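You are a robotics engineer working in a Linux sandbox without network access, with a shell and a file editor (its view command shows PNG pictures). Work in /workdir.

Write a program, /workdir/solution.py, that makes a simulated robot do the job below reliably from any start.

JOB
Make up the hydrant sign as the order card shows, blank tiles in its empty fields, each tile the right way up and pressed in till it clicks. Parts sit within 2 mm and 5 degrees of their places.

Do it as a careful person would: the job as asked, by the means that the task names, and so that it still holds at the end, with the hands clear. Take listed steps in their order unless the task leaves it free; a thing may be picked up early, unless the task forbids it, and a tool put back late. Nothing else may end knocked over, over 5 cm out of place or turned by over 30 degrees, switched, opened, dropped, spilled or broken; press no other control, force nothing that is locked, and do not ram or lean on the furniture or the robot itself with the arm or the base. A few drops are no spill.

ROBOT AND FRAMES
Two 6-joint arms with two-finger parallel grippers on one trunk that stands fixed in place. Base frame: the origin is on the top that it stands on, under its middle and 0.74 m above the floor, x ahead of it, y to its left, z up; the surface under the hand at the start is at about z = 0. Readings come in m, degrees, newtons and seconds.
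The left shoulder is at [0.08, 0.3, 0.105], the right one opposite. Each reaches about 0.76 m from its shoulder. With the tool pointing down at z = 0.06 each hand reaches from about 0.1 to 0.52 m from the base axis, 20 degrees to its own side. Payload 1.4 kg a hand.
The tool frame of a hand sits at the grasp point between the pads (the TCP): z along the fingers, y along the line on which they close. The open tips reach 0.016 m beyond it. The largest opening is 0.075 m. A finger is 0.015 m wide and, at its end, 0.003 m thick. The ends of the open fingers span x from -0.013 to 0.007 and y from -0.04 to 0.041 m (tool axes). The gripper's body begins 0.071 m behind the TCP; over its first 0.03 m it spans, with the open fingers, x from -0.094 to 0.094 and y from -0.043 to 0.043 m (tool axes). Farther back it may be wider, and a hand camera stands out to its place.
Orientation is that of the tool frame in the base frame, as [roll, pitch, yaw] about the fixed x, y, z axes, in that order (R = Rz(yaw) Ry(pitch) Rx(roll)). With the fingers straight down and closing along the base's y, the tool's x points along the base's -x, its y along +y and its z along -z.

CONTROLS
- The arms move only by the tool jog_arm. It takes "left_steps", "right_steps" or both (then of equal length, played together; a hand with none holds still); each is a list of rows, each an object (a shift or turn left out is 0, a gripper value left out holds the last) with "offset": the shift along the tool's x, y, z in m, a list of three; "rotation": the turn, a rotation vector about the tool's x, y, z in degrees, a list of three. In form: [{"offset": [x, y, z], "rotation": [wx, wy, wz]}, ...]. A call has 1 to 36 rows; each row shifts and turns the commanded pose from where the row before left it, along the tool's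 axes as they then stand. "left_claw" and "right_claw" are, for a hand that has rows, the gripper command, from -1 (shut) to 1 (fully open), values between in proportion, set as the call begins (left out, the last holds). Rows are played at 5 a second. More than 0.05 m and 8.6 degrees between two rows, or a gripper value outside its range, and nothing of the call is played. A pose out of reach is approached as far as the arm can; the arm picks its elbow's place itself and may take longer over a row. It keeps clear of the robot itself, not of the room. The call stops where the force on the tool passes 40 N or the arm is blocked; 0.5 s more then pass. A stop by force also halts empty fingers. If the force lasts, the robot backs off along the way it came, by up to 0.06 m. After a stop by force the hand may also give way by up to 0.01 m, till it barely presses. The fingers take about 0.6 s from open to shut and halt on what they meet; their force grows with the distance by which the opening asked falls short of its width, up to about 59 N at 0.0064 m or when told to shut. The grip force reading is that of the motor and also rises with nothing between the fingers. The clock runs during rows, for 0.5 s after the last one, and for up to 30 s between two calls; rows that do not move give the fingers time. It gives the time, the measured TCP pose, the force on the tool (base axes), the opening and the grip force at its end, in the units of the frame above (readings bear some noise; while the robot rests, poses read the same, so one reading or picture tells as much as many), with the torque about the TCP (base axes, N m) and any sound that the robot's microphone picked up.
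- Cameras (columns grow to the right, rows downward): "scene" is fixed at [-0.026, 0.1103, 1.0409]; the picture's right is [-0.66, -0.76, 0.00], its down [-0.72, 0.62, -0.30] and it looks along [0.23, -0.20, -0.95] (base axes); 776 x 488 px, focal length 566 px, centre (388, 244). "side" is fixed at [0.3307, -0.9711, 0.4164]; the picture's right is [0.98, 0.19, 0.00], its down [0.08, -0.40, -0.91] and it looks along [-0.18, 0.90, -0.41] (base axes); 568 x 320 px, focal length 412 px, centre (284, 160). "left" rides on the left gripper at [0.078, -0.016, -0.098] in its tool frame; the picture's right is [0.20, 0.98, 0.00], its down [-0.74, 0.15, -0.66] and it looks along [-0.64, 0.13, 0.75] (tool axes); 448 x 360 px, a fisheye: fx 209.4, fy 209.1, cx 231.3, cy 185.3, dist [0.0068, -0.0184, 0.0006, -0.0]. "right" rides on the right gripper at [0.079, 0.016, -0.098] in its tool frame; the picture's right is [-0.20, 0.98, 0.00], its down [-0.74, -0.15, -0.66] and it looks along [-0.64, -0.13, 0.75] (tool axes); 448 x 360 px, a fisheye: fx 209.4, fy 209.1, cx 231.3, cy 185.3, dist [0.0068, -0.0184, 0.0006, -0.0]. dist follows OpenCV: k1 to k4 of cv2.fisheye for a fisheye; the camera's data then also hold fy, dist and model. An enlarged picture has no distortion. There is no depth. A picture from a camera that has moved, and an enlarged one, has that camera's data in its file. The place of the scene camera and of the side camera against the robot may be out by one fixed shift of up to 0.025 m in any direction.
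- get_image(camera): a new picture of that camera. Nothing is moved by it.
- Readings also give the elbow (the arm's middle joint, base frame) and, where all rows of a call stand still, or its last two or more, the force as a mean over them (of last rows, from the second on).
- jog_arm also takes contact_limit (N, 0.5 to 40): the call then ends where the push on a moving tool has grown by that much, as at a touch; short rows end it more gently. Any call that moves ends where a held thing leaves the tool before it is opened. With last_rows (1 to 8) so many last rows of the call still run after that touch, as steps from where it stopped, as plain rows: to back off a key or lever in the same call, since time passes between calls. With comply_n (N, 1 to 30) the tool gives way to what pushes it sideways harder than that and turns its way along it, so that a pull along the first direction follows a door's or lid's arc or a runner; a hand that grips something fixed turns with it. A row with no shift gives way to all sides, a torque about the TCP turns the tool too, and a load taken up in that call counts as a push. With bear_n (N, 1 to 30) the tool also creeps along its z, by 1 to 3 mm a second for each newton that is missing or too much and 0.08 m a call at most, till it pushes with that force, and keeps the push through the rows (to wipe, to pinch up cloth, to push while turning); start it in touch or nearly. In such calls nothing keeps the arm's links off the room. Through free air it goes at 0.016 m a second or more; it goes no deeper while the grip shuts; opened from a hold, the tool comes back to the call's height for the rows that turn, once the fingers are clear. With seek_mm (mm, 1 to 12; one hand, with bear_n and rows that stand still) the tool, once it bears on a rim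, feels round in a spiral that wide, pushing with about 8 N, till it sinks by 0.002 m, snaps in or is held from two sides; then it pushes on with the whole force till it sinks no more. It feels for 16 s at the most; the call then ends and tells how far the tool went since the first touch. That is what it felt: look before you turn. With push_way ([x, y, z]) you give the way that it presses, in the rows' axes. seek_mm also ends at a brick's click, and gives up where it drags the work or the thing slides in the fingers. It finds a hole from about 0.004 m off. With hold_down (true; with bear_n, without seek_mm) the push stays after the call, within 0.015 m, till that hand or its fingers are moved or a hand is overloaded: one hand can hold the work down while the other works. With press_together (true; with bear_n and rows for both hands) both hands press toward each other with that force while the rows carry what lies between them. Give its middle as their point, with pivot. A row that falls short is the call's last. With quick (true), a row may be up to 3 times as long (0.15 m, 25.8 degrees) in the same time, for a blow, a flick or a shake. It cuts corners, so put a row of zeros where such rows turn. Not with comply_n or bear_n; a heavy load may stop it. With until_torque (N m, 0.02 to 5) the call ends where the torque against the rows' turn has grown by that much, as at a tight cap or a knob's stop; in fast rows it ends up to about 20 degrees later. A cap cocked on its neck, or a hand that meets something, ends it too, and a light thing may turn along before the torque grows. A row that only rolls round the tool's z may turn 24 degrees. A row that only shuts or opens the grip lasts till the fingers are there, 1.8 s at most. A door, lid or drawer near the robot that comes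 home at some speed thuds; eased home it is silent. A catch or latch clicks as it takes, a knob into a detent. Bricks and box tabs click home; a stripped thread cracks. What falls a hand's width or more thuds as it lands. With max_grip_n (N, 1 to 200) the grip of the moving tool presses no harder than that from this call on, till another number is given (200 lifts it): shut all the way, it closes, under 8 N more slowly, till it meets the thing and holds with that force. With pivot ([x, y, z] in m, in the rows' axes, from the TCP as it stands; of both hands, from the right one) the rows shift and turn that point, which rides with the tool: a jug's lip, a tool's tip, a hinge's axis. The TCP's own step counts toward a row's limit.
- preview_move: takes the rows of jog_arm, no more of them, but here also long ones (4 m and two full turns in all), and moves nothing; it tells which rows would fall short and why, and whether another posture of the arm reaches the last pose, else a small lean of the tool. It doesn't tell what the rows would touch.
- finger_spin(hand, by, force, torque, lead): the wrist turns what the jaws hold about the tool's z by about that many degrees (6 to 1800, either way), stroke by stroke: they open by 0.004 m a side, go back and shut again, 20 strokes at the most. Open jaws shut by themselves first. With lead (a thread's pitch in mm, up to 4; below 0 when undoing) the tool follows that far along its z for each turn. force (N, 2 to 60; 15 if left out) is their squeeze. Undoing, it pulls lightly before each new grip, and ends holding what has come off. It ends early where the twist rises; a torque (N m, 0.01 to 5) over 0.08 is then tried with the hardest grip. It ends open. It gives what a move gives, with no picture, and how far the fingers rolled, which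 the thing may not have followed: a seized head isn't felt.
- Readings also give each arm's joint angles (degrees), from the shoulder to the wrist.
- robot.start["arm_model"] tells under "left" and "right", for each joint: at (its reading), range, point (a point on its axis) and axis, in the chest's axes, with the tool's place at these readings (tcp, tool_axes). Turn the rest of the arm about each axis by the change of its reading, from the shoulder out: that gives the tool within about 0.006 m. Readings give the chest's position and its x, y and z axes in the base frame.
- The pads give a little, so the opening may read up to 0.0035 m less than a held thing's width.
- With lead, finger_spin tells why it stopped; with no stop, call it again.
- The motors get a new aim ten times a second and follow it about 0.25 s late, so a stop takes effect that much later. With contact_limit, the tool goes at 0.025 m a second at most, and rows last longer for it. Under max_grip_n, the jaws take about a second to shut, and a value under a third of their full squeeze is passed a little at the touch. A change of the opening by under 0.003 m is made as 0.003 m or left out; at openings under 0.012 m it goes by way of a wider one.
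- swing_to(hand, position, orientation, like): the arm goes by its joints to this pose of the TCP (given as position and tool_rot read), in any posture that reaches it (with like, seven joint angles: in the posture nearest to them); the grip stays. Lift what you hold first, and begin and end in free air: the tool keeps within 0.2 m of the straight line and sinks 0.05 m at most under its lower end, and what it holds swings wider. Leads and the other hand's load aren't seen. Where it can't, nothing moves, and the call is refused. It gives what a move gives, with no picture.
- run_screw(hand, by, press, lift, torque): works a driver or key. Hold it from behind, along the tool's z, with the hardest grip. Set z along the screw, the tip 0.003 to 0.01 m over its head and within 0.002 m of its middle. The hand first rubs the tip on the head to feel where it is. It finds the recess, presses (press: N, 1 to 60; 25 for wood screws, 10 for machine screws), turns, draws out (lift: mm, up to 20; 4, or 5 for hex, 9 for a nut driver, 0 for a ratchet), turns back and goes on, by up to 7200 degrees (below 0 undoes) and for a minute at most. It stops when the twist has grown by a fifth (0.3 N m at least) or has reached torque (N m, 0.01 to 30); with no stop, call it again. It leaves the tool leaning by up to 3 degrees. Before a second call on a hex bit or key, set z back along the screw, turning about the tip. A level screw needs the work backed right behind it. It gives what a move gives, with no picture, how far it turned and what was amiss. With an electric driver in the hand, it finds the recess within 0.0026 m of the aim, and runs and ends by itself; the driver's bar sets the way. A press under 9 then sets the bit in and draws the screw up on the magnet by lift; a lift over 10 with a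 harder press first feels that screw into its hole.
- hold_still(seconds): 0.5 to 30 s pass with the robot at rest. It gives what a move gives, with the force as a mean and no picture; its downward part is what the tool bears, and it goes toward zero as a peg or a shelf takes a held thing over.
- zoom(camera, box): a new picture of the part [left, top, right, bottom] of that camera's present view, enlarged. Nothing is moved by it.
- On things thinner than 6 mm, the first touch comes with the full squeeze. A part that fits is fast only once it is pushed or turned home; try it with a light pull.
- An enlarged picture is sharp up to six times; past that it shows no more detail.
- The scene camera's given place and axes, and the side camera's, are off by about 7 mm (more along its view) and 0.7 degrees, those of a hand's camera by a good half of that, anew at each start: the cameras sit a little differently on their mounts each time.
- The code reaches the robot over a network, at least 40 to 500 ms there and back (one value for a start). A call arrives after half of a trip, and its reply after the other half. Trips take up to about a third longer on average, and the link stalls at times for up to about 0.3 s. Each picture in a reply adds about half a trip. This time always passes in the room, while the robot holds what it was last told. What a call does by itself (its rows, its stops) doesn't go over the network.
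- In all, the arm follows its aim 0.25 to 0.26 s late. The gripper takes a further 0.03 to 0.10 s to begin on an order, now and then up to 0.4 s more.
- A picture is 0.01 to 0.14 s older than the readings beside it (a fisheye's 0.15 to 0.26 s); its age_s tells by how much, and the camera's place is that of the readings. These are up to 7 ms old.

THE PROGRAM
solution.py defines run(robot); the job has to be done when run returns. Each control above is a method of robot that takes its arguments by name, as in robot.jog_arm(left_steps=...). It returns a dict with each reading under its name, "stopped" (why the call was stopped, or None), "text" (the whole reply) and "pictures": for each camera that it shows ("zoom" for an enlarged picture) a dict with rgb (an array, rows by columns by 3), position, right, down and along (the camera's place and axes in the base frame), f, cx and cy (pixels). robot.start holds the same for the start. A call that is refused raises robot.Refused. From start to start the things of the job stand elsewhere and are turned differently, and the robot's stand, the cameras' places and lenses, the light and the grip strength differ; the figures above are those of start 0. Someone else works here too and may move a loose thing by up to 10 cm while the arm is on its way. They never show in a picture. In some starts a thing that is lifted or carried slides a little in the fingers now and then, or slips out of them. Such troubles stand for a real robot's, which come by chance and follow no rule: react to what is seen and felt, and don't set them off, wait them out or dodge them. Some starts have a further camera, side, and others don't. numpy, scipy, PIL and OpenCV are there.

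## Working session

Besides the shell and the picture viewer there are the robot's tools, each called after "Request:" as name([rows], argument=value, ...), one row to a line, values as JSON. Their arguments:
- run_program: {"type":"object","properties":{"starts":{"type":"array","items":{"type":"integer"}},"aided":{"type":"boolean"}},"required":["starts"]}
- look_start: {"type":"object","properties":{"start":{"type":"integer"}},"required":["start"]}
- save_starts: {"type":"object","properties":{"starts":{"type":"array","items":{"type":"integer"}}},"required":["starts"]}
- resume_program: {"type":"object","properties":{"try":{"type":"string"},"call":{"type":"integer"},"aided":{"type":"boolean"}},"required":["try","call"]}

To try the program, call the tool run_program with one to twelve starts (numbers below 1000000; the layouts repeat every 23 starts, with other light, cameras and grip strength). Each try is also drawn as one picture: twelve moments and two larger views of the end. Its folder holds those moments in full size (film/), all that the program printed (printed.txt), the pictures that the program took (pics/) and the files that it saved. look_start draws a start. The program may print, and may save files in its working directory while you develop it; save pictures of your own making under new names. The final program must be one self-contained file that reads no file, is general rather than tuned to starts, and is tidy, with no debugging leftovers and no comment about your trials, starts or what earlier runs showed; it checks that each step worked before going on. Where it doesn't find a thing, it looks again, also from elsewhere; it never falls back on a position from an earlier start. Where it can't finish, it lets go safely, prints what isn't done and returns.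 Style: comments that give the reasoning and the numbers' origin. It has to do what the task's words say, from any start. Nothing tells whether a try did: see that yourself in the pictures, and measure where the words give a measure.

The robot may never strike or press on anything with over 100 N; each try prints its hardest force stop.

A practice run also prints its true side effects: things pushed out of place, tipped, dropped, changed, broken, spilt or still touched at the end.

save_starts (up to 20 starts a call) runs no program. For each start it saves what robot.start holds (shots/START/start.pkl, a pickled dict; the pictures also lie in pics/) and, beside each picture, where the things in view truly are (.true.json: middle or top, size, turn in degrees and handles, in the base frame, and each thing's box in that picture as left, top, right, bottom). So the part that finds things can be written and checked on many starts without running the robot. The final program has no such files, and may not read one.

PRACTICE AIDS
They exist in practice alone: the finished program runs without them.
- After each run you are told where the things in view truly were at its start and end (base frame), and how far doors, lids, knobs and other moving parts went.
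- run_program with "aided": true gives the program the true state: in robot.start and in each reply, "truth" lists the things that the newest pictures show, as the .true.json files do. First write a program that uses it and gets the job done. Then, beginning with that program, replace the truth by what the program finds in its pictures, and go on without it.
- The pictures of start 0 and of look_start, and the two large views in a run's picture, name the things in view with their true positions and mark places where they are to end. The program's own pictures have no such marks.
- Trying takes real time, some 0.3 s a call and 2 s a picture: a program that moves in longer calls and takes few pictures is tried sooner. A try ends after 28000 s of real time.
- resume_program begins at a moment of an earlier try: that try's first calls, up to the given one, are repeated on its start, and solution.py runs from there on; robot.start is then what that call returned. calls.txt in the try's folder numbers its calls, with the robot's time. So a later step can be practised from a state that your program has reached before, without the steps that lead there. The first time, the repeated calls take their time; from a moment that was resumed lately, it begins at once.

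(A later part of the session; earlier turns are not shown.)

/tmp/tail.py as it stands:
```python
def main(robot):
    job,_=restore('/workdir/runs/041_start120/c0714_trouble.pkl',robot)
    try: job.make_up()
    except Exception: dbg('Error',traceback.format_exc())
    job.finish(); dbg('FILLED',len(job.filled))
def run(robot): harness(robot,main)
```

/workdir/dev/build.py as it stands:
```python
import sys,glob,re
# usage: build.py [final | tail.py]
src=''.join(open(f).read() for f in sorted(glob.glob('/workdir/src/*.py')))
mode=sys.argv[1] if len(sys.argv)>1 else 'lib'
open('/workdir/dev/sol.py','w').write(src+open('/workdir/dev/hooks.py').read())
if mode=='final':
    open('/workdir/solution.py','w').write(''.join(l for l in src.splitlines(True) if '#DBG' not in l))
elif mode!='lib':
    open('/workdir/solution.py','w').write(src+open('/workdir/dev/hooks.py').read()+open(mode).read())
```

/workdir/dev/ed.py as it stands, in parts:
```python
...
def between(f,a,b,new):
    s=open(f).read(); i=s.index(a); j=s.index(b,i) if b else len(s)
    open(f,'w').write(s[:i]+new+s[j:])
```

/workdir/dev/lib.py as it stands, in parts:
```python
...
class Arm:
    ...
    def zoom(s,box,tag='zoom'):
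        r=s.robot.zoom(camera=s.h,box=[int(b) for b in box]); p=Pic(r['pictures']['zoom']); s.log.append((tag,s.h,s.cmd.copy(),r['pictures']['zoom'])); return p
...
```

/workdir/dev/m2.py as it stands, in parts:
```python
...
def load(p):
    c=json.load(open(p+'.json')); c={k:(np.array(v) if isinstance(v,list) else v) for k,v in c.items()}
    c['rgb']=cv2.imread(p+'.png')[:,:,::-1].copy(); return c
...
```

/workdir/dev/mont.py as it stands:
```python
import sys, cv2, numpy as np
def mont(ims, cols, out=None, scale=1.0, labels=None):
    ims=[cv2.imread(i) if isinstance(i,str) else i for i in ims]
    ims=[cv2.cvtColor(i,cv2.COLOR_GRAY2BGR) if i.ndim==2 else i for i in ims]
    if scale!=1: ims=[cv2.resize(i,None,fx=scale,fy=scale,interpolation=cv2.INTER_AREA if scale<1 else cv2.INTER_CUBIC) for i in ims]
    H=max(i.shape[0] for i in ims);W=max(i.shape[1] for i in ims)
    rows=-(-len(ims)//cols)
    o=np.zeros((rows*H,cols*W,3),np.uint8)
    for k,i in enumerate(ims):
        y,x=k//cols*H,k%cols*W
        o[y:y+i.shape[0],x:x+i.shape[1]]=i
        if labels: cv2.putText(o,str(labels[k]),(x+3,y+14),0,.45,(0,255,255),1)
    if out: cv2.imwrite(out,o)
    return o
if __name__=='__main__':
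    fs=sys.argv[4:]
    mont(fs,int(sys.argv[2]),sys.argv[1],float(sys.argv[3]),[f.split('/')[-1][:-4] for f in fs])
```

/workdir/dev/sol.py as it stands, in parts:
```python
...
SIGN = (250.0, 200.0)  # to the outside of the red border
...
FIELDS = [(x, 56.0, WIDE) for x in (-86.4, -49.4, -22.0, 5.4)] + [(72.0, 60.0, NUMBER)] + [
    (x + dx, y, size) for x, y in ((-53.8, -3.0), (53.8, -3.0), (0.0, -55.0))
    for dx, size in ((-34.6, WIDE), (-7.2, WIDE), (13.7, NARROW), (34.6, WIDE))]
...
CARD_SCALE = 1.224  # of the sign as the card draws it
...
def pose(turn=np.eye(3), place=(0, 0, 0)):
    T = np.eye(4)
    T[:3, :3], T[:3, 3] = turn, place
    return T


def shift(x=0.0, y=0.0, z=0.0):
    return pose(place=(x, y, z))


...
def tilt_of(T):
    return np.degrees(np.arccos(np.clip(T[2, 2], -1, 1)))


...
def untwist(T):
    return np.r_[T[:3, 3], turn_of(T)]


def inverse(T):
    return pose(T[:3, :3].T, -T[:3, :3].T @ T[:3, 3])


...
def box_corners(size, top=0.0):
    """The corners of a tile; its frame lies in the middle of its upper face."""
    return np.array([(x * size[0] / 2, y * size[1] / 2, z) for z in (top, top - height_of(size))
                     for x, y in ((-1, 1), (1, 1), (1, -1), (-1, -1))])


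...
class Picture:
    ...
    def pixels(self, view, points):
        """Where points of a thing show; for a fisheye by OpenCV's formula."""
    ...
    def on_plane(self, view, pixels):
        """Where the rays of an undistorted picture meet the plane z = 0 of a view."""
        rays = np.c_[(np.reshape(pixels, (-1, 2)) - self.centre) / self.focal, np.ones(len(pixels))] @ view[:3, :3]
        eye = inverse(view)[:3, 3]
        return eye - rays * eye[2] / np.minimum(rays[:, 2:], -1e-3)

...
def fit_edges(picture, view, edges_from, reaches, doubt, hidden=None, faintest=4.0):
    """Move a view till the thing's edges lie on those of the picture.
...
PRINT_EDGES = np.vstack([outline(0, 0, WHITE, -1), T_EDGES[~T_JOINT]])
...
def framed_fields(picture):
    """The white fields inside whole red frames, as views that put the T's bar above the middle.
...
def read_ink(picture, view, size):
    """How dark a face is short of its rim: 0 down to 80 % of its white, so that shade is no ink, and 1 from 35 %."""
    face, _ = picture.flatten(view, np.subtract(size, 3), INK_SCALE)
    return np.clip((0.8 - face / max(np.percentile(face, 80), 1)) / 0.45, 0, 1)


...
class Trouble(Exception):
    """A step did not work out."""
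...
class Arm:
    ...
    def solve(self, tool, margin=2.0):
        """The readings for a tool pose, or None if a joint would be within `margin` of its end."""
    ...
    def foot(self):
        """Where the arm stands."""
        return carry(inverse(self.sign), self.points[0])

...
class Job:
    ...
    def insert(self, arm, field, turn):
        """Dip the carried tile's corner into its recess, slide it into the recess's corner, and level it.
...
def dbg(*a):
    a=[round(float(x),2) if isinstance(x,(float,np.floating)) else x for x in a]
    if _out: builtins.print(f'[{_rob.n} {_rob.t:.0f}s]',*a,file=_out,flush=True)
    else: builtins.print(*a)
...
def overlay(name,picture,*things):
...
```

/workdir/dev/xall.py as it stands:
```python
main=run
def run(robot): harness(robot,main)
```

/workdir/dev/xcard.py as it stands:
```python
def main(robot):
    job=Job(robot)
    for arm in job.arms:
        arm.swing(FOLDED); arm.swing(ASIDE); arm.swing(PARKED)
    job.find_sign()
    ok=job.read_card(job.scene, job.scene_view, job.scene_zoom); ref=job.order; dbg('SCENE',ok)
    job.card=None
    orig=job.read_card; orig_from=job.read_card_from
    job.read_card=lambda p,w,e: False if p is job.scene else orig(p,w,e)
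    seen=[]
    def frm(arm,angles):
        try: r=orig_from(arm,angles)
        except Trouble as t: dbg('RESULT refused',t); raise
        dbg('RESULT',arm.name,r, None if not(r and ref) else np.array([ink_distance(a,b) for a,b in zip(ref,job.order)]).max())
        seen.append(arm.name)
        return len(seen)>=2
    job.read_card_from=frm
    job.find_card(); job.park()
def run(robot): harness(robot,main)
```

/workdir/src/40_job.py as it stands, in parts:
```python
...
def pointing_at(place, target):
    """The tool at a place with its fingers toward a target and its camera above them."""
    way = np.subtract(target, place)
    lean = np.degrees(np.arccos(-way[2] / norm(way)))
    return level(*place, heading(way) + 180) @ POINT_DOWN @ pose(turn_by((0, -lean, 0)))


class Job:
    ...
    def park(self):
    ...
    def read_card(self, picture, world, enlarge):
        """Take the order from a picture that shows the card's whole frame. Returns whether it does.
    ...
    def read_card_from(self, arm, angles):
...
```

```bash
cd /workdir; for d in runs/046_*; do echo "$d $(grep -hE 'SCENE|RESULT|card view|Error|Traceback' $d/out.txt | cut -d']' -f2- | cut -c1-90 | tr '\n' '|')"; done; python3 dev/mont.py view/m.jpg 4 0.4 runs/046_start{139,140,137,138,128,126}/o*cardwide.jpg
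```

```text
runs/046_start122  SCENE False| card view right 92.23 [ 81.4  -40.08 130.1   30.82 152.07  27.81]| RESULT right True None| card view left -107.73 [ 79.05 -42.43 132.32  25.56 146.55  21.66]| RESULT left True None|
runs/046_start125  SCENE False| card view left -71.36 [ 77.13 -37.41 129.21  28.66 151.26  27.28]| RESULT left True None| card view right 128.61 [ 71.61 -44.44 134.62  19.63 136.82  14.7 ]| RESULT right True None|
runs/046_start126  SCENE False| card view left -20.56 [ 73.55 -29.59 124.48  30.78 154.69  32.98]| RESULT left True None| card view right 160.0 [ 65.68 -41.79 135.19  13.09 127.99  10.31]| RESULT right True None|
runs/046_start127  SCENE True| card view right 19.04 [ 78.28 -28.52 121.97  41.03 159.14  42.54]| RESULT right True 0.01| card view left -160.0 [ 70.3  -42.27 135.08  14.6  131.64  11.76]| RESULT left True 0.01|
runs/046_start128  SCENE True| card view right -20.73 [ 84.05 -15.45 109.26  75.91 165.32  79.39]| RESULT right True 0.99| card view left -160.0 [ 79.75 -33.65 131.07  13.44 141.14  16.53]| RESULT left True 0.01|
runs/046_start134  SCENE True| card view right -117.98 None| card view left -160.0 [ 80.2  -10.58 117.09   4.17 140.77  16.3 ]| RESULT left True 0.0| card view right -117.98 [ 80.55 -18.61 112.35  64.68 164.44  67.68]| RESULT right True 0.52|
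runs/046_start137  SCENE True| card view right -98.84 None| card view left -160.0 [ 77.63 -14.64 120.44   4.13 139.01  15.3 ]| RESULT left True 0.01| card view right -98.84 [ 77.26 -25.41 119.58  43.94 160.38  46.4 ]| RESULT right True 0.01|
runs/046_start138  SCENE True| card view right -33.77 [ 80.46 -14.51 108.79  72.71 165.22  76.56]| RESULT right True 0.01| card view left -160.0 [ 76.2  -29.88 129.79   9.35 137.34  14.4 ]| RESULT left True 0.01|
runs/046_start139  SCENE False| card view right -106.05 None| card view left -160.0 [ 77.17 -12.75 119.14   3.09 137.94  14.72]| RESULT left True None| card view right -106.05 [ 76.75 -23.83 118.03  47.21 161.36  49.91]| RESULT right True None|
runs/046_start140  SCENE True| card view right -123.79 None| card view left -160.0 [ 76.72  -8.58 115.8    2.18 137.7   14.6 ]| RESULT left True 0.01| card view right -123.79 [ 75.44 -20.49 115.36  50.8  162.44  54.38]| RESULT right True 0.01|
```

View /workdir/view/m.jpg

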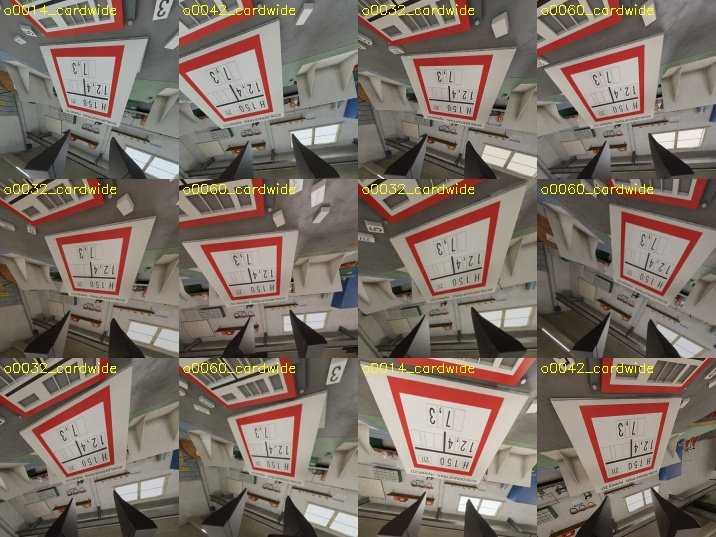

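```bash
cd /workdir; cat runs/046_start128/out.txt | cut -c1-200; sed -n 28,56p runs/046_start128/calls.txt | tr '\n' ';'; ls runs/046_start128/pics | grep png | tr '\n' ' '; python3 - <<'E'
import json,glob
for f in sorted(glob.glob('runs/046_start128/pics/*zoom.json'))[19:40]:
    d=json.load(open(f)); print(f[-14:], d['position'], d['along'], d.get('age_s'))
E
```

```text
[8 8s] sign 1.0 [ 302.02 -118.57   16.96   -0.07    0.25  -89.44] [ 300.46 -117.52   21.63    0.21    0.18  -89.41]
[9 8s] card 1.0
[26 8s] card at [  7.24 211.07  99.34  59.83   3.43   6.11]
[26 8s] SCENE True
[26 8s] card view right -20.73 [ 84.05 -15.45 109.26  75.91 165.32  79.39]
[33 18s] card 1.0
[50 18s] card at [ 42.04 237.25  94.42  57.77  -1.06   6.56]
[51 22s] RESULT right True 0.99
[51 22s] card view left -160.0 [ 79.75 -33.65 131.07  13.44 141.14  16.53]
[61 36s] card 1.0
[78 36s] card at [ 18.06 227.26 120.39  58.97   0.52   9.  ]
[79 39s] RESULT left True 0.01
[82 45s] real 49.74 cpu 1.58
28 15.1 s jog_arm;29 15.9 s swing_to;30 17.6 s swing_to;31 18.4 s jog_arm;32 18.4 s zoom;33 18.6 s zoom;34 18.7 s zoom;35 18.8 s zoom;36 18.9 s zoom;37 18.9 s zoom;38 19.1 s zoom;39 19.1 s zoom;40 19.2 s zoom;41 19.3 s zoom;42 19.4 s zoom;43 19.5 s zoom;44 19.6 s zoom;45 19.7 s zoom;46 19.8 s zoom;47 19.9 s zoom;48 20.0 s zoom;49 20.1 s zoom;50 20.2 s zoom;51 22.0 s swing_to;52 25.6 s jog_arm;53 26.3 s swing_to;54 27.7 s swing_to;55 29.0 s swing_to;56 32.6 s jog_arm;000_left.png 000_right.png 000_scene.png 000_side.png 008_scene.png 009_zoom.png 010_zoom.png 011_zoom.png 012_zoom.png 013_zoom.png 014_zoom.png 015_zoom.png 016_zoom.png 017_zoom.png 018_zoom.png 019_zoom.png 020_zoom.png 021_zoom.png 022_zoom.png 023_zoom.png 024_zoom.png 025_zoom.png 026_zoom.png 027_zoom.png 034_zoom.png 035_zoom.png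 036_zoom.png 037_zoom.png 038_zoom.png 039_zoom.png 040_zoom.png 041_zoom.png 042_zoom.png 043_zoom.png 044_zoom.png 045_zoom.png 046_zoom.png 047_zoom.png 048_zoom.png 049_zoom.png 050_zoom.png 051_zoom.png 053_zoom.png 065_zoom.png 066_zoom.png 067_zoom.png 068_zoom.png 069_zoom.png 070_zoom.png 071_zoom.png 072_zoom.png 073_zoom.png 074_zoom.png 075_zoom.png 076_zoom.png 077_zoom.png 078_zoom.png 079_zoom.png 080_zoom.png 081_zoom.png 082_zoom.png 083_zoom.png /034_zoom.json [0.1178, -0.0773, 0.1916] [0.8862, -0.1732, 0.4299] 0.191
/035_zoom.json [0.1178, -0.0774, 0.1916] [0.8862, -0.173, 0.4299] 0.174
/036_zoom.json [0.1178, -0.0774, 0.1916] [0.8862, -0.173, 0.4299] 0.184
/037_zoom.json [0.1178, -0.0774, 0.1916] [0.8862, -0.173, 0.4299] 0.174
/038_zoom.json [0.1178, -0.0774, 0.1916] [0.8862, -0.1729, 0.4299] 0.174
/039_zoom.json [0.1178, -0.0774, 0.1916] [0.8862, -0.1729, 0.4299] 0.164
/040_zoom.json [0.1178, -0.0774, 0.1917] [0.8862, -0.173, 0.4299] 0.164
/041_zoom.json [0.1178, -0.0774, 0.1917] [0.8862, -0.1729, 0.43] 0.164
/042_zoom.json [0.1177, -0.0784, 0.1914] [0.8865, -0.1707, 0.4303] 0.188
/043_zoom.json [0.1176, -0.0788, 0.1913] [0.8863, -0.172, 0.4301] 0.188
/044_zoom.json [0.1176, -0.0789, 0.1911] [0.886, -0.1734, 0.43] 0.178
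/045_zoom.json [0.1176, -0.0788, 0.1911] [0.8859, -0.1745, 0.4298] 0.178
/046_zoom.json [0.1176, -0.0788, 0.1912] [0.8859, -0.175, 0.4297] 0.178
/047_zoom.json [0.1176, -0.0786, 0.1914] [0.8858, -0.1757, 0.4295] 0.178
/048_zoom.json [0.1176, -0.0786, 0.1914] [0.8858, -0.1759, 0.4295] 0.168
/049_zoom.json [0.1176, -0.0786, 0.1914] [0.8858, -0.176, 0.4295] 0.178
/050_zoom.json [0.1176, -0.0786, 0.1914] [0.8858, -0.176, 0.4295] 0.178
/051_zoom.json [0.1176, -0.0786, 0.1914] [0.8858, -0.176, 0.4295] 0.178
/053_zoom.json [0.1176, -0.0785, 0.1914] [0.8858, -0.1761, 0.4295] 0.178
/065_zoom.json [0.1234, 0.0776, 0.1932] [0.8447, -0.2838, 0.4536] 0.179
/066_zoom.json [0.1234, 0.0776, 0.1932] [0.8447, -0.2838, 0.4536] 0.185
```

```bash
cd /workdir; cat src/10_geom.py | sed -n '/^class Picture/,$p'; grep -n "def read_ink" -A42 src/20_vision.py
```

```text
278:def read_ink(picture, view, size):
279-    """How dark a face is short of its rim: 0 down to 80 % of its white, so that shade is no ink, and 1 from 35 %."""
280-    face, _ = picture.flatten(view, np.subtract(size, 3), INK_SCALE)
281-    return np.clip((0.8 - face / max(np.percentile(face, 80), 1)) / 0.45, 0, 1)
282-
283-
284-def ink_distance(wanted, seen):
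285-    """From 0 (the same print) to 1 (nothing shared), whatever small shift lies between the two.
286-
287-    In a blurred picture thin strokes come out pale, so either print may be half as dark as the other.
288-    """
289-    wanted, seen = (cv2.GaussianBlur(ink, (0, 0), 0.6 * INK_SCALE) for ink in (wanted, seen))
290-    wanted *= np.clip(norm(seen) / (norm(wanted) + 1e-6), 0.5, 2)
291-    room = 3 * INK_SCALE
292-    shared = cv2.matchTemplate(np.pad(wanted, room), seen, cv2.TM_CCORR).max()
293-    total = (wanted ** 2).sum() + (seen ** 2).sum()
294-    return float((total - 2 * shared) / (total + 2 * INK_SCALE ** 2))  # 2 mm2 of ink are only a speck
295-
296-
297-def ink_rise(picture, view, size):
298-    """How far the middle between a print's top and foot lies above the middle of its tile; read at 20 pixels a mm.
299-
300-    Ink is much darker than the face within 3 mm round it, which a shadow is not. A row counts in full with one
301-    stroke's width of ink, 3 mm. A result over 0.4 mm comes of a finger on the face, and tells nothing.
302-    """
303-    face, _ = picture.flatten(view, np.subtract(size, 4), 20)
304-    white = cv2.morphologyEx(cv2.blur(face, (11, 11)), cv2.MORPH_CLOSE, np.ones((121, 121)))
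305-    rows = np.minimum((face < 0.6 * white).sum(1), 60)
306-    rise = ((len(rows) - 1) / 2 - np.arange(len(rows))) @ rows / max(rows.sum(), 1) / 20
307-    return float(rise) if abs(rise) < 0.4 else 0.0
308-
309-
310-class Tile:
311-    """A loose tile, as far as it is known."""
312-
313-    def __init__(self, place, size, ink, agreement):
314-        self.place, self.size, self.ink, self.agreement = place, size, ink, agreement
315-        self.visited = False  # whether a hand has come to look at it
316-        self.doubts = 0  # how often that was in vain; from 2 on, the tile is left out of the plan
317-        self.rise = 0.0  # the sum of all readings of ink_rise from close by
318-        self.refusals = 0  # how often the robot would not let a hand get to it
319-        self.face_down = False  # whether there is reason to think so; a tile's back is blank
320-
```

```bash
cd /workdir; python3 dev/mont.py view/m.jpg 6 0.35 runs/046_start128/pics/0{35,36,37,38,39,40,41,42,43,44,45,46,47,48,49,50,51,53}_zoom.png; python3 - <<'E'
import json,glob
for f in sorted(glob.glob('runs/046_start134/pics/*zoom.json'))[38:60]:
    d=json.load(open(f)); print(f[-14:], d['position'], d['along'], d.get('age_s'))
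E
```

```text
/065_zoom.json [0.1315, -0.0765, 0.1948] [0.8841, -0.1868, 0.4284] 0.209
/066_zoom.json [0.1316, -0.0768, 0.1946] [0.8839, -0.19, 0.4276] 0.199
/067_zoom.json [0.1313, -0.0775, 0.1944] [0.884, -0.1894, 0.4274] 0.215
/068_zoom.json [0.1312, -0.0777, 0.1944] [0.8841, -0.1893, 0.4273] 0.184
/069_zoom.json [0.1312, -0.0777, 0.1944] [0.8841, -0.1893, 0.4273] 0.19
/070_zoom.json [0.1312, -0.0777, 0.1944] [0.8841, -0.1893, 0.4273] 0.206
/071_zoom.json [0.1312, -0.0777, 0.1944] [0.8841, -0.1893, 0.4273] 0.189
/072_zoom.json [0.1312, -0.0777, 0.1944] [0.8841, -0.1893, 0.4273] 0.195
/073_zoom.json [0.1312, -0.0777, 0.1944] [0.8841, -0.1893, 0.4273] 0.201
/074_zoom.json [0.1312, -0.0777, 0.1944] [0.8841, -0.1893, 0.4273] 0.194
/075_zoom.json [0.1312, -0.0777, 0.1944] [0.8841, -0.1893, 0.4273] 0.21
/076_zoom.json [0.1312, -0.0777, 0.1944] [0.8841, -0.1893, 0.4273] 0.193
/078_zoom.json [0.1312, -0.0777, 0.1944] [0.8841, -0.1893, 0.4273] 0.199
/079_zoom.json [0.1312, -0.0777, 0.1944] [0.8841, -0.1893, 0.4273] 0.215
/080_zoom.json [0.1312, -0.0777, 0.1944] [0.8841, -0.1893, 0.4273] 0.197
/081_zoom.json [0.1312, -0.0777, 0.1944] [0.8841, -0.1893, 0.4273] 0.214
/082_zoom.json [0.1312, -0.0777, 0.1944] [0.8841, -0.1893, 0.4273] 0.196
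/083_zoom.json [0.1312, -0.0777, 0.1944] [0.8841, -0.1893, 0.4273] 0.212
/084_zoom.json [0.1312, -0.0777, 0.1944] [0.8841, -0.1893, 0.4273] 0.188
```

View /workdir/view/m.jpg

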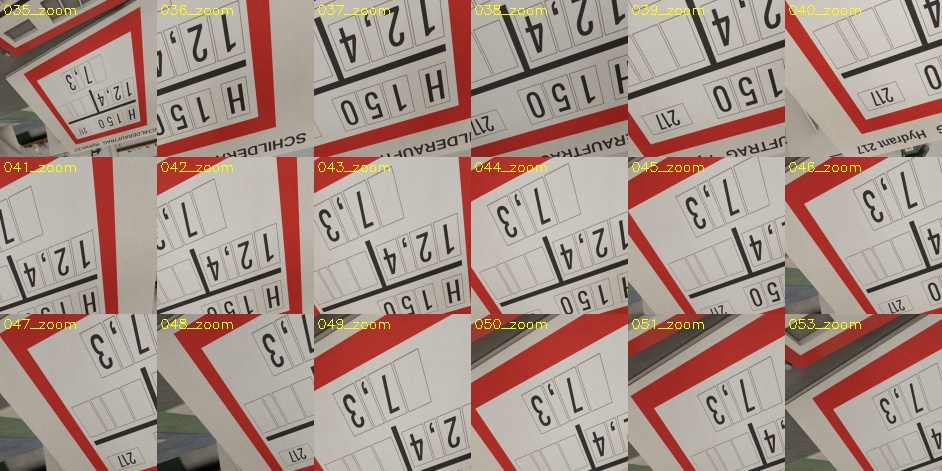

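```bash
cd /workdir; cat > /tmp/e.py <<'E'
import sys; sys.path.insert(0,'dev')
from ed import *
between('src/40_job.py','''        for view in framed_fields(picture):
            if tilt_of(inverse(world) @ view) < 25:''','''    def read_card_from(self''','''        corners = box_corners(SIGN)[:4]
        for view in framed_fields(picture):
            if tilt_of(inverse(world) @ view) < 25:  # the sign itself
                continue
            order = None
            for _ in range(5):  # a hand may still creep, so the card has to lie after a reading as it did before
                close, before = enlarge(view, corners), view
                view, agreement = fit_edges(close, view, lambda eye: PRINT_EDGES, (5, 3, 2), np.full(6, 100.0))
                crept = np.abs(close.on_plane(view, close.pixels(before, corners)) - corners).max()
                dbg('card', agreement, 'crept', crept); overlay('card', close, (view, PRINT_EDGES))  #DBG
                if agreement < 0.9:  # something of it is hidden
                    break
                if order and crept < 0.75:  # half the margin that read_ink leaves round a field
                    # The card's drawing is larger than the sign, so it is farther off than it seems.
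                    self.order, self.card = order, inverse(world) @ pose(view[:3, :3], CARD_SCALE * view[:3, 3])
                    dbg('card at', untwist(self.card))  #DBG
                    return True
                fields = [(view @ shift(x, y), size) for x, y, size in FIELDS]
                order = [read_ink(enlarge(field, box_corners(np.add(size, 80))), field, size) for field, size in fields]
        return False

    def find_card(self):
        """Read the card with the scene camera or, where that does not see all of it, with a hand's.

        The farther arm goes first: the nearer one has to straighten its wrist, and then comes to rest only slowly.
        """
        self.park()
        if self.read_card(self.scene, self.scene_view, self.scene_zoom):
            return
        for aside, arm in product((0, -100, 100), sorted(self.arms, key=lambda arm: -abs(arm.foot()[0]))):
            # From above the sign's near edge, with the fingers pointing at where a card behind it stands. The hand
            # is at least 200 mm to the inner side of its arm's foot, or the wrist would be right over the shoulder.
            inward = np.sign(self.base[0, 3] - arm.foot()[0])
            x = inward * max(inward * arm.foot()[0] + 200, -160)
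            angles = arm.solve(pointing_at((x, -70, 230), (aside, 240, 150)))
            dbg('card view', arm.name, x, angles)  #DBG
            with suppress(Trouble):  # the next viewpoint may do
                if angles is not None and self.read_card_from(arm, angles):
                    return
        raise Trouble("the order card is not to be seen whole")

''')
E
python3 /tmp/e.py; grep -n "def on_plane" -A10 src/*.py; grep -n "def box_corners" -A6 src/*.py;  python3 dev/build.py dev/xcard.py
```

```text
src/20_vision.py:38:    def on_plane(self, view, pixels):
src/20_vision.py-39-        """Where the rays of an undistorted picture meet the plane z = 0 of a view."""
src/20_vision.py-40-        rays = np.c_[(np.reshape(pixels, (-1, 2)) - self.centre) / self.focal, np.ones(len(pixels))] @ view[:3, :3]
src/20_vision.py-41-        eye = inverse(view)[:3, 3]
src/20_vision.py-42-        return eye - rays * eye[2] / np.minimum(rays[:, 2:], -1e-3)
src/20_vision.py-43-
src/20_vision.py-44-    def flatten(self, view, size, scale, image=None):
src/20_vision.py-45-        """The plane z = 0 of a view as seen from straight above, and the part that is in the picture."""
src/20_vision.py-46-        x, y = ((np.arange(round(side * scale)) + 0.5) / scale - side / 2 for side in size[:2])
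src/20_vision.py-47-        x, y = np.meshgrid(x, -y)
src/20_vision.py-48-        pixels = self.pixels(view, np.dstack([x, y, 0 * x])).astype(np.float32)
src/10_geom.py:76:def box_corners(size, top=0.0):
src/10_geom.py-77-    """The corners of a tile; its frame lies in the middle of its upper face."""
src/10_geom.py-78-    return np.array([(x * size[0] / 2, y * size[1] / 2, z) for z in (top, top - height_of(size))
src/10_geom.py-79-                     for x, y in ((-1, 1), (1, 1), (1, -1), (-1, -1))])
src/10_geom.py-80-
src/10_geom.py-81-
src/10_geom.py-82-def rectangle_distance(points, size):
```

Request:
run_program(starts=[139,128,134,126])

```text
start 139: the program ran to its end; ended at 34 s after 62 calls; force stops 0; side effects: none; picture: runs/047_start139/film.png
truly, at the start (base frame, m): letter tile middle [0.149, -0.446, 0.005], turned -62.0 degrees; digit tile middle [0.273, 0.129, 0.005], turned -54.0 degrees; digit tile middle [0.404, -0.417, 0.005], turned 162.0 degrees; digit tile middle [0.141, -0.085, 0.005], turned -121.0 degrees; number tile middle [0.43, -0.521, 0.005], turned 99.0 degrees; digit tile middle [0.309, -0.534, 0.005], turned 38.0 degrees; digit tile middle [0.326, -0.024, 0.005], turned -97.0 degrees; comma tile middle [0.13, -0.007, 0.005], turned -88.0 degrees; digit tile middle [0.246, -0.425, 0.005], turned -108.0 degrees; blank tile middle [0.314, -0.415, 0.005], turned -66.0 degrees; blank tile middle [0.481, 0.026, 0.005], turned -109.0 degrees; narrow blank tile middle [0.151, -0.289, 0.005], turned 157.0 degrees; blank tile middle [0.213, -0.051, 0.005], turned -68.0 degrees; blank tile middle [0.424, 0.118, 0.005], turned -95.0 degrees; digit tile middle [0.252, 0.018, 0.005], turned -115.0 degrees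; comma tile middle [0.145, -0.563, 0.005], turned 37.0 degrees
truly, at the end (base frame, m): letter tile middle [0.149, -0.446, 0.005], turned -62.0 degrees; digit tile middle [0.273, 0.129, 0.005], turned -54.0 degrees; digit tile middle [0.404, -0.417, 0.005], turned 162.0 degrees; digit tile middle [0.141, -0.085, 0.005], turned -121.0 degrees; number tile middle [0.43, -0.521, 0.005], turned 99.0 degrees; digit tile middle [0.309, -0.534, 0.005], turned 38.0 degrees; digit tile middle [0.326, -0.024, 0.005], turned -97.0 degrees; comma tile middle [0.13, -0.007, 0.005], turned -88.0 degrees; digit tile middle [0.246, -0.425, 0.005], turned -108.0 degrees; blank tile middle [0.314, -0.415, 0.005], turned -66.0 degrees; blank tile middle [0.481, 0.026, 0.005], turned -109.0 degrees; narrow blank tile middle [0.151, -0.289, 0.005], turned 157.0 degrees; blank tile middle [0.213, -0.051, 0.005], turned -68.0 degrees; blank tile middle [0.424, 0.118, 0.005], turned -95.0 degrees; digit tile middle [0.252, 0.018, 0.005], turned -115.0 degrees; comma tile middle [0.145, -0.563, 0.005], turned 37.0 degrees

start 128: the program ran to its end; ended at 46 s after 85 calls; force stops 0; side effects: none; picture: runs/047_start128/film.png
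truly, at the start (base frame, m): letter tile middle [0.231, -0.372, 0.005], turned -98.0 degrees; digit tile middle [0.231, 0.182, 0.005], turned -88.0 degrees; digit tile middle [0.39, -0.321, 0.005], turned -85.0 degrees; digit tile middle [0.256, 0.069, 0.005], turned -91.0 degrees; number tile middle [0.415, -0.402, 0.005], turned -147.0 degrees; digit tile middle [0.319, -0.506, 0.005], turned -179.0 degrees; digit tile middle [0.321, 0.056, 0.005], turned 147.0 degrees; comma tile middle [0.257, 0.249, 0.005], turned -7.0 degrees; digit tile middle [0.323, -0.366, 0.005], turned -89.0 degrees; blank tile middle [0.311, -0.31, 0.005], turned -72.0 degrees; blank tile middle [0.291, 0.178, 0.005], turned -85.0 degrees; narrow blank tile middle [0.122, -0.245, 0.005], turned 69.0 degrees; blank tile middle [0.256, 0.122, 0.005], turned -82.0 degrees; blank tile middle [0.389, 0.212, 0.005], turned -99.0 degrees; digit tile middle [0.411, 0.154, 0.005], turned -95.0 degrees; comma tile middle [0.131, -0.486, 0.005], turned -50.0 degrees
truly, at the end (base frame, m): letter tile middle [0.231, -0.372, 0.005], turned -98.0 degrees; digit tile middle [0.231, 0.182, 0.005], turned -88.0 degrees; digit tile middle [0.39, -0.321, 0.005], turned -85.0 degrees; digit tile middle [0.256, 0.069, 0.005], turned -91.0 degrees; number tile middle [0.415, -0.402, 0.005], turned -147.0 degrees; digit tile middle [0.319, -0.506, 0.005], turned -179.0 degrees; digit tile middle [0.321, 0.056, 0.005], turned 147.0 degrees; comma tile middle [0.257, 0.249, 0.005], turned -7.0 degrees; digit tile middle [0.323, -0.366, 0.005], turned -89.0 degrees; blank tile middle [0.311, -0.31, 0.005], turned -72.0 degrees; blank tile middle [0.291, 0.178, 0.005], turned -85.0 degrees; narrow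 blank tile middle [0.122, -0.245, 0.005], turned 69.0 degrees; blank tile middle [0.256, 0.122, 0.005], turned -82.0 degrees; blank tile middle [0.389, 0.212, 0.005], turned -99.0 degrees; digit tile middle [0.411, 0.154, 0.005], turned -95.0 degrees; comma tile middle [0.131, -0.486, 0.005], turned -50.0 degrees

start 134: the program ran to its end; ended at 43 s after 99 calls; force stops 0; side effects: none; picture: runs/047_start134/film.png
truly, at the start (base frame, m): letter tile middle [0.182, -0.457, 0.005], turned 64.0 degrees; digit tile middle [0.274, 0.101, 0.005], turned -95.0 degrees; digit tile middle [0.372, -0.437, 0.005], turned -28.0 degrees; digit tile middle [0.164, -0.02, 0.005], turned -86.0 degrees; number tile middle [0.402, -0.547, 0.005], turned -102.0 degrees; digit tile middle [0.196, -0.592, 0.005], turned -14.0 degrees; digit tile middle [0.244, -0.031, 0.005], turned -72.0 degrees; comma tile middle [0.096, 0.027, 0.005], turned 158.0 degrees; digit tile middle [0.306, -0.478, 0.005], turned -118.0 degrees; blank tile middle [0.24, -0.41, 0.005], turned -89.0 degrees; blank tile middle [0.393, 0.029, 0.005], turned -65.0 degrees; narrow blank tile middle [0.148, -0.283, 0.005], turned 0.0 degrees; blank tile middle [0.315, -0.032, 0.005], turned -73.0 degrees; blank tile middle [0.419, 0.123, 0.005], turned -98.0 degrees; digit tile middle [0.231, 0.048, 0.005], turned -87.0 degrees; comma tile middle [0.079, -0.476, 0.005], turned 18.0 degrees
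truly, at the end (base frame, m): letter tile middle [0.182, -0.457, 0.005], turned 64.0 degrees; digit tile middle [0.274, 0.101, 0.005], turned -95.0 degrees; digit tile middle [0.372, -0.437, 0.005], turned -28.0 degrees; digit tile middle [0.164, -0.02, 0.005], turned -86.0 degrees; number tile middle [0.402, -0.547, 0.005], turned -102.0 degrees; digit tile middle [0.196, -0.592, 0.005], turned -14.0 degrees; digit tile middle [0.244, -0.031, 0.005], turned -72.0 degrees; comma tile middle [0.096, 0.027, 0.005], turned 158.0 degrees; digit tile middle [0.306, -0.478, 0.005], turned -118.0 degrees; blank tile middle [0.24, -0.41, 0.005], turned -89.0 degrees; blank tile middle [0.393, 0.029, 0.005], turned -65.0 degrees; narrow blank tile middle [0.148, -0.283, 0.005], turned 0.0 degrees; blank tile middle [0.315, -0.032, 0.005], turned -73.0 degrees; blank tile middle [0.419, 0.123, 0.005], turned -98.0 degrees; digit tile middle [0.231, 0.048, 0.005], turned -87.0 degrees; comma tile middle [0.079, -0.476, 0.005], turned 18.0 degrees

start 126: the program ran to its end; ended at 57 s after 66 calls; force stops 0; side effects: none; picture: runs/047_start126/film.png
truly, at the start (base frame, m): letter tile middle [0.215, -0.181, 0.005], turned 66.0 degrees; digit tile middle [0.319, 0.399, 0.005], turned -81.0 degrees; digit tile middle [0.371, -0.109, 0.005], turned -60.0 degrees; digit tile middle [0.169, 0.158, 0.005], turned -93.0 degrees; number tile middle [0.46, -0.22, 0.005], turned 18.0 degrees; digit tile middle [0.383, -0.251, 0.005], turned -89.0 degrees; digit tile middle [0.272, 0.273, 0.005], turned -56.0 degrees; comma tile middle [0.202, 0.403, 0.005], turned -51.0 degrees; digit tile middle [0.329, -0.186, 0.005], turned -102.0 degrees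; blank tile middle [0.28, -0.118, 0.005], turned -76.0 degrees; blank tile middle [0.39, 0.333, 0.005], turned -113.0 degrees; narrow blank tile middle [0.108, -0.003, 0.005], turned 145.0 degrees; blank tile middle [0.126, 0.22, 0.005], turned -90.0 degrees; blank tile middle [0.479, 0.306, 0.005], turned -66.0 degrees; digit tile middle [0.266, 0.343, 0.005], turned -83.0 degrees; comma tile middle [0.294, -0.305, 0.005], turned -73.0 degrees
truly, at the end (base frame, m): letter tile middle [0.215, -0.181, 0.005], turned 66.0 degrees; digit tile middle [0.319, 0.399, 0.005], turned -81.0 degrees; digit tile middle [0.371, -0.109, 0.005], turned -60.0 degrees; digit tile middle [0.169, 0.158, 0.005], turned -93.0 degrees; number tile middle [0.46, -0.22, 0.005], turned 18.0 degrees; digit tile middle [0.383, -0.251, 0.005], turned -89.0 degrees; digit tile middle [0.272, 0.273, 0.005], turned -56.0 degrees; comma tile middle [0.202, 0.403, 0.005], turned -51.0 degrees; digit tile middle [0.329, -0.186, 0.005], turned -102.0 degrees; blank tile middle [0.28, -0.118, 0.005], turned -76.0 degrees; blank tile middle [0.39, 0.333, 0.005], turned -113.0 degrees; narrow blank tile middle [0.108, -0.003, 0.005], turned 145.0 degrees; blank tile middle [0.126, 0.22, 0.005], turned -90.0 degrees; blank tile middle [0.479, 0.306, 0.005], turned -66.0 degrees; digit tile middle [0.266, 0.343, 0.005], turned -83.0 degrees; comma tile middle [0.294, -0.305, 0.005], turned -73.0 degrees
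```

```bash
cd /workdir; for d in runs/047_*; do echo "$d $(grep -hE 'SCENE|RESULT|card view|Error|Traceback|crept' $d/out.txt | cut -d']' -f2- | cut -c1-40 | tr '\n' '|')"; done
```

```text
runs/047_start126  SCENE False| card view right 160.0 [ 65.68 -41.79 13| card 1.0 crept 0.24| card 1.0 crept 0.53| RESULT right True None| card view left -20.56 [ 73.55 -29.59 12| card 1.0 crept 0.2| card 1.0 crept 0.45| RESULT left True None|
runs/047_start128  card 1.0 crept 0.37| card 1.0 crept 0.01| SCENE True| card view left -160.0 [ 79.75 -33.65 13| card 1.0 crept 0.81| card 1.0 crept 0.13| RESULT left True 0.0| card view right -20.73 [ 84.05 -15.45 1| card 1.0 crept 2.3| card 0.63 crept 5.52| RESULT right False None|
runs/047_start134  card 1.0 crept 0.28| card 1.0 crept 0.01| SCENE True| card view left -160.0 [ 80.2  -10.58 11| card 1.0 crept 0.22| card 1.0 crept 0.12| RESULT left True 0.01| card view right -117.98 None| card view left -160.0 [ 83.55   0.61 10| card 1.0 crept 0.2| card 1.0 crept 1.69| card 1.0 crept 0.21| RESULT left True 0.0|
runs/047_start139  SCENE False| card view left -160.0 [ 77.17 -12.75 11| card 1.0 crept 0.24| card 1.0 crept 0.07| RESULT left True None| card view right -106.05 None| card view left -160.0 [ 80.98  -2.24 10| card 1.0 crept 0.32| card 1.0 crept 0.1| RESULT left True None|
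```

```bash
cd /workdir; python3 dev/build.py dev/xall.py; cat dev/summ.sh
```

```text
for d in $@; do echo "== $d: plans $(grep -c PLAN $d/out.txt) refused $(grep -c 'refused' $d/out.txt) rake $(grep -c RAKE $d/out.txt) fetch $(grep -c FETCH $d/out.txt) otherway $(grep -c 'OTHER WAY' $d/out.txt) suspect $(grep -c SUSPECT $d/out.txt)"; grep TROUBLE $d/out.txt | sed 's/.*Trouble: //' | sort | uniq -c | cut -c1-120; done
```

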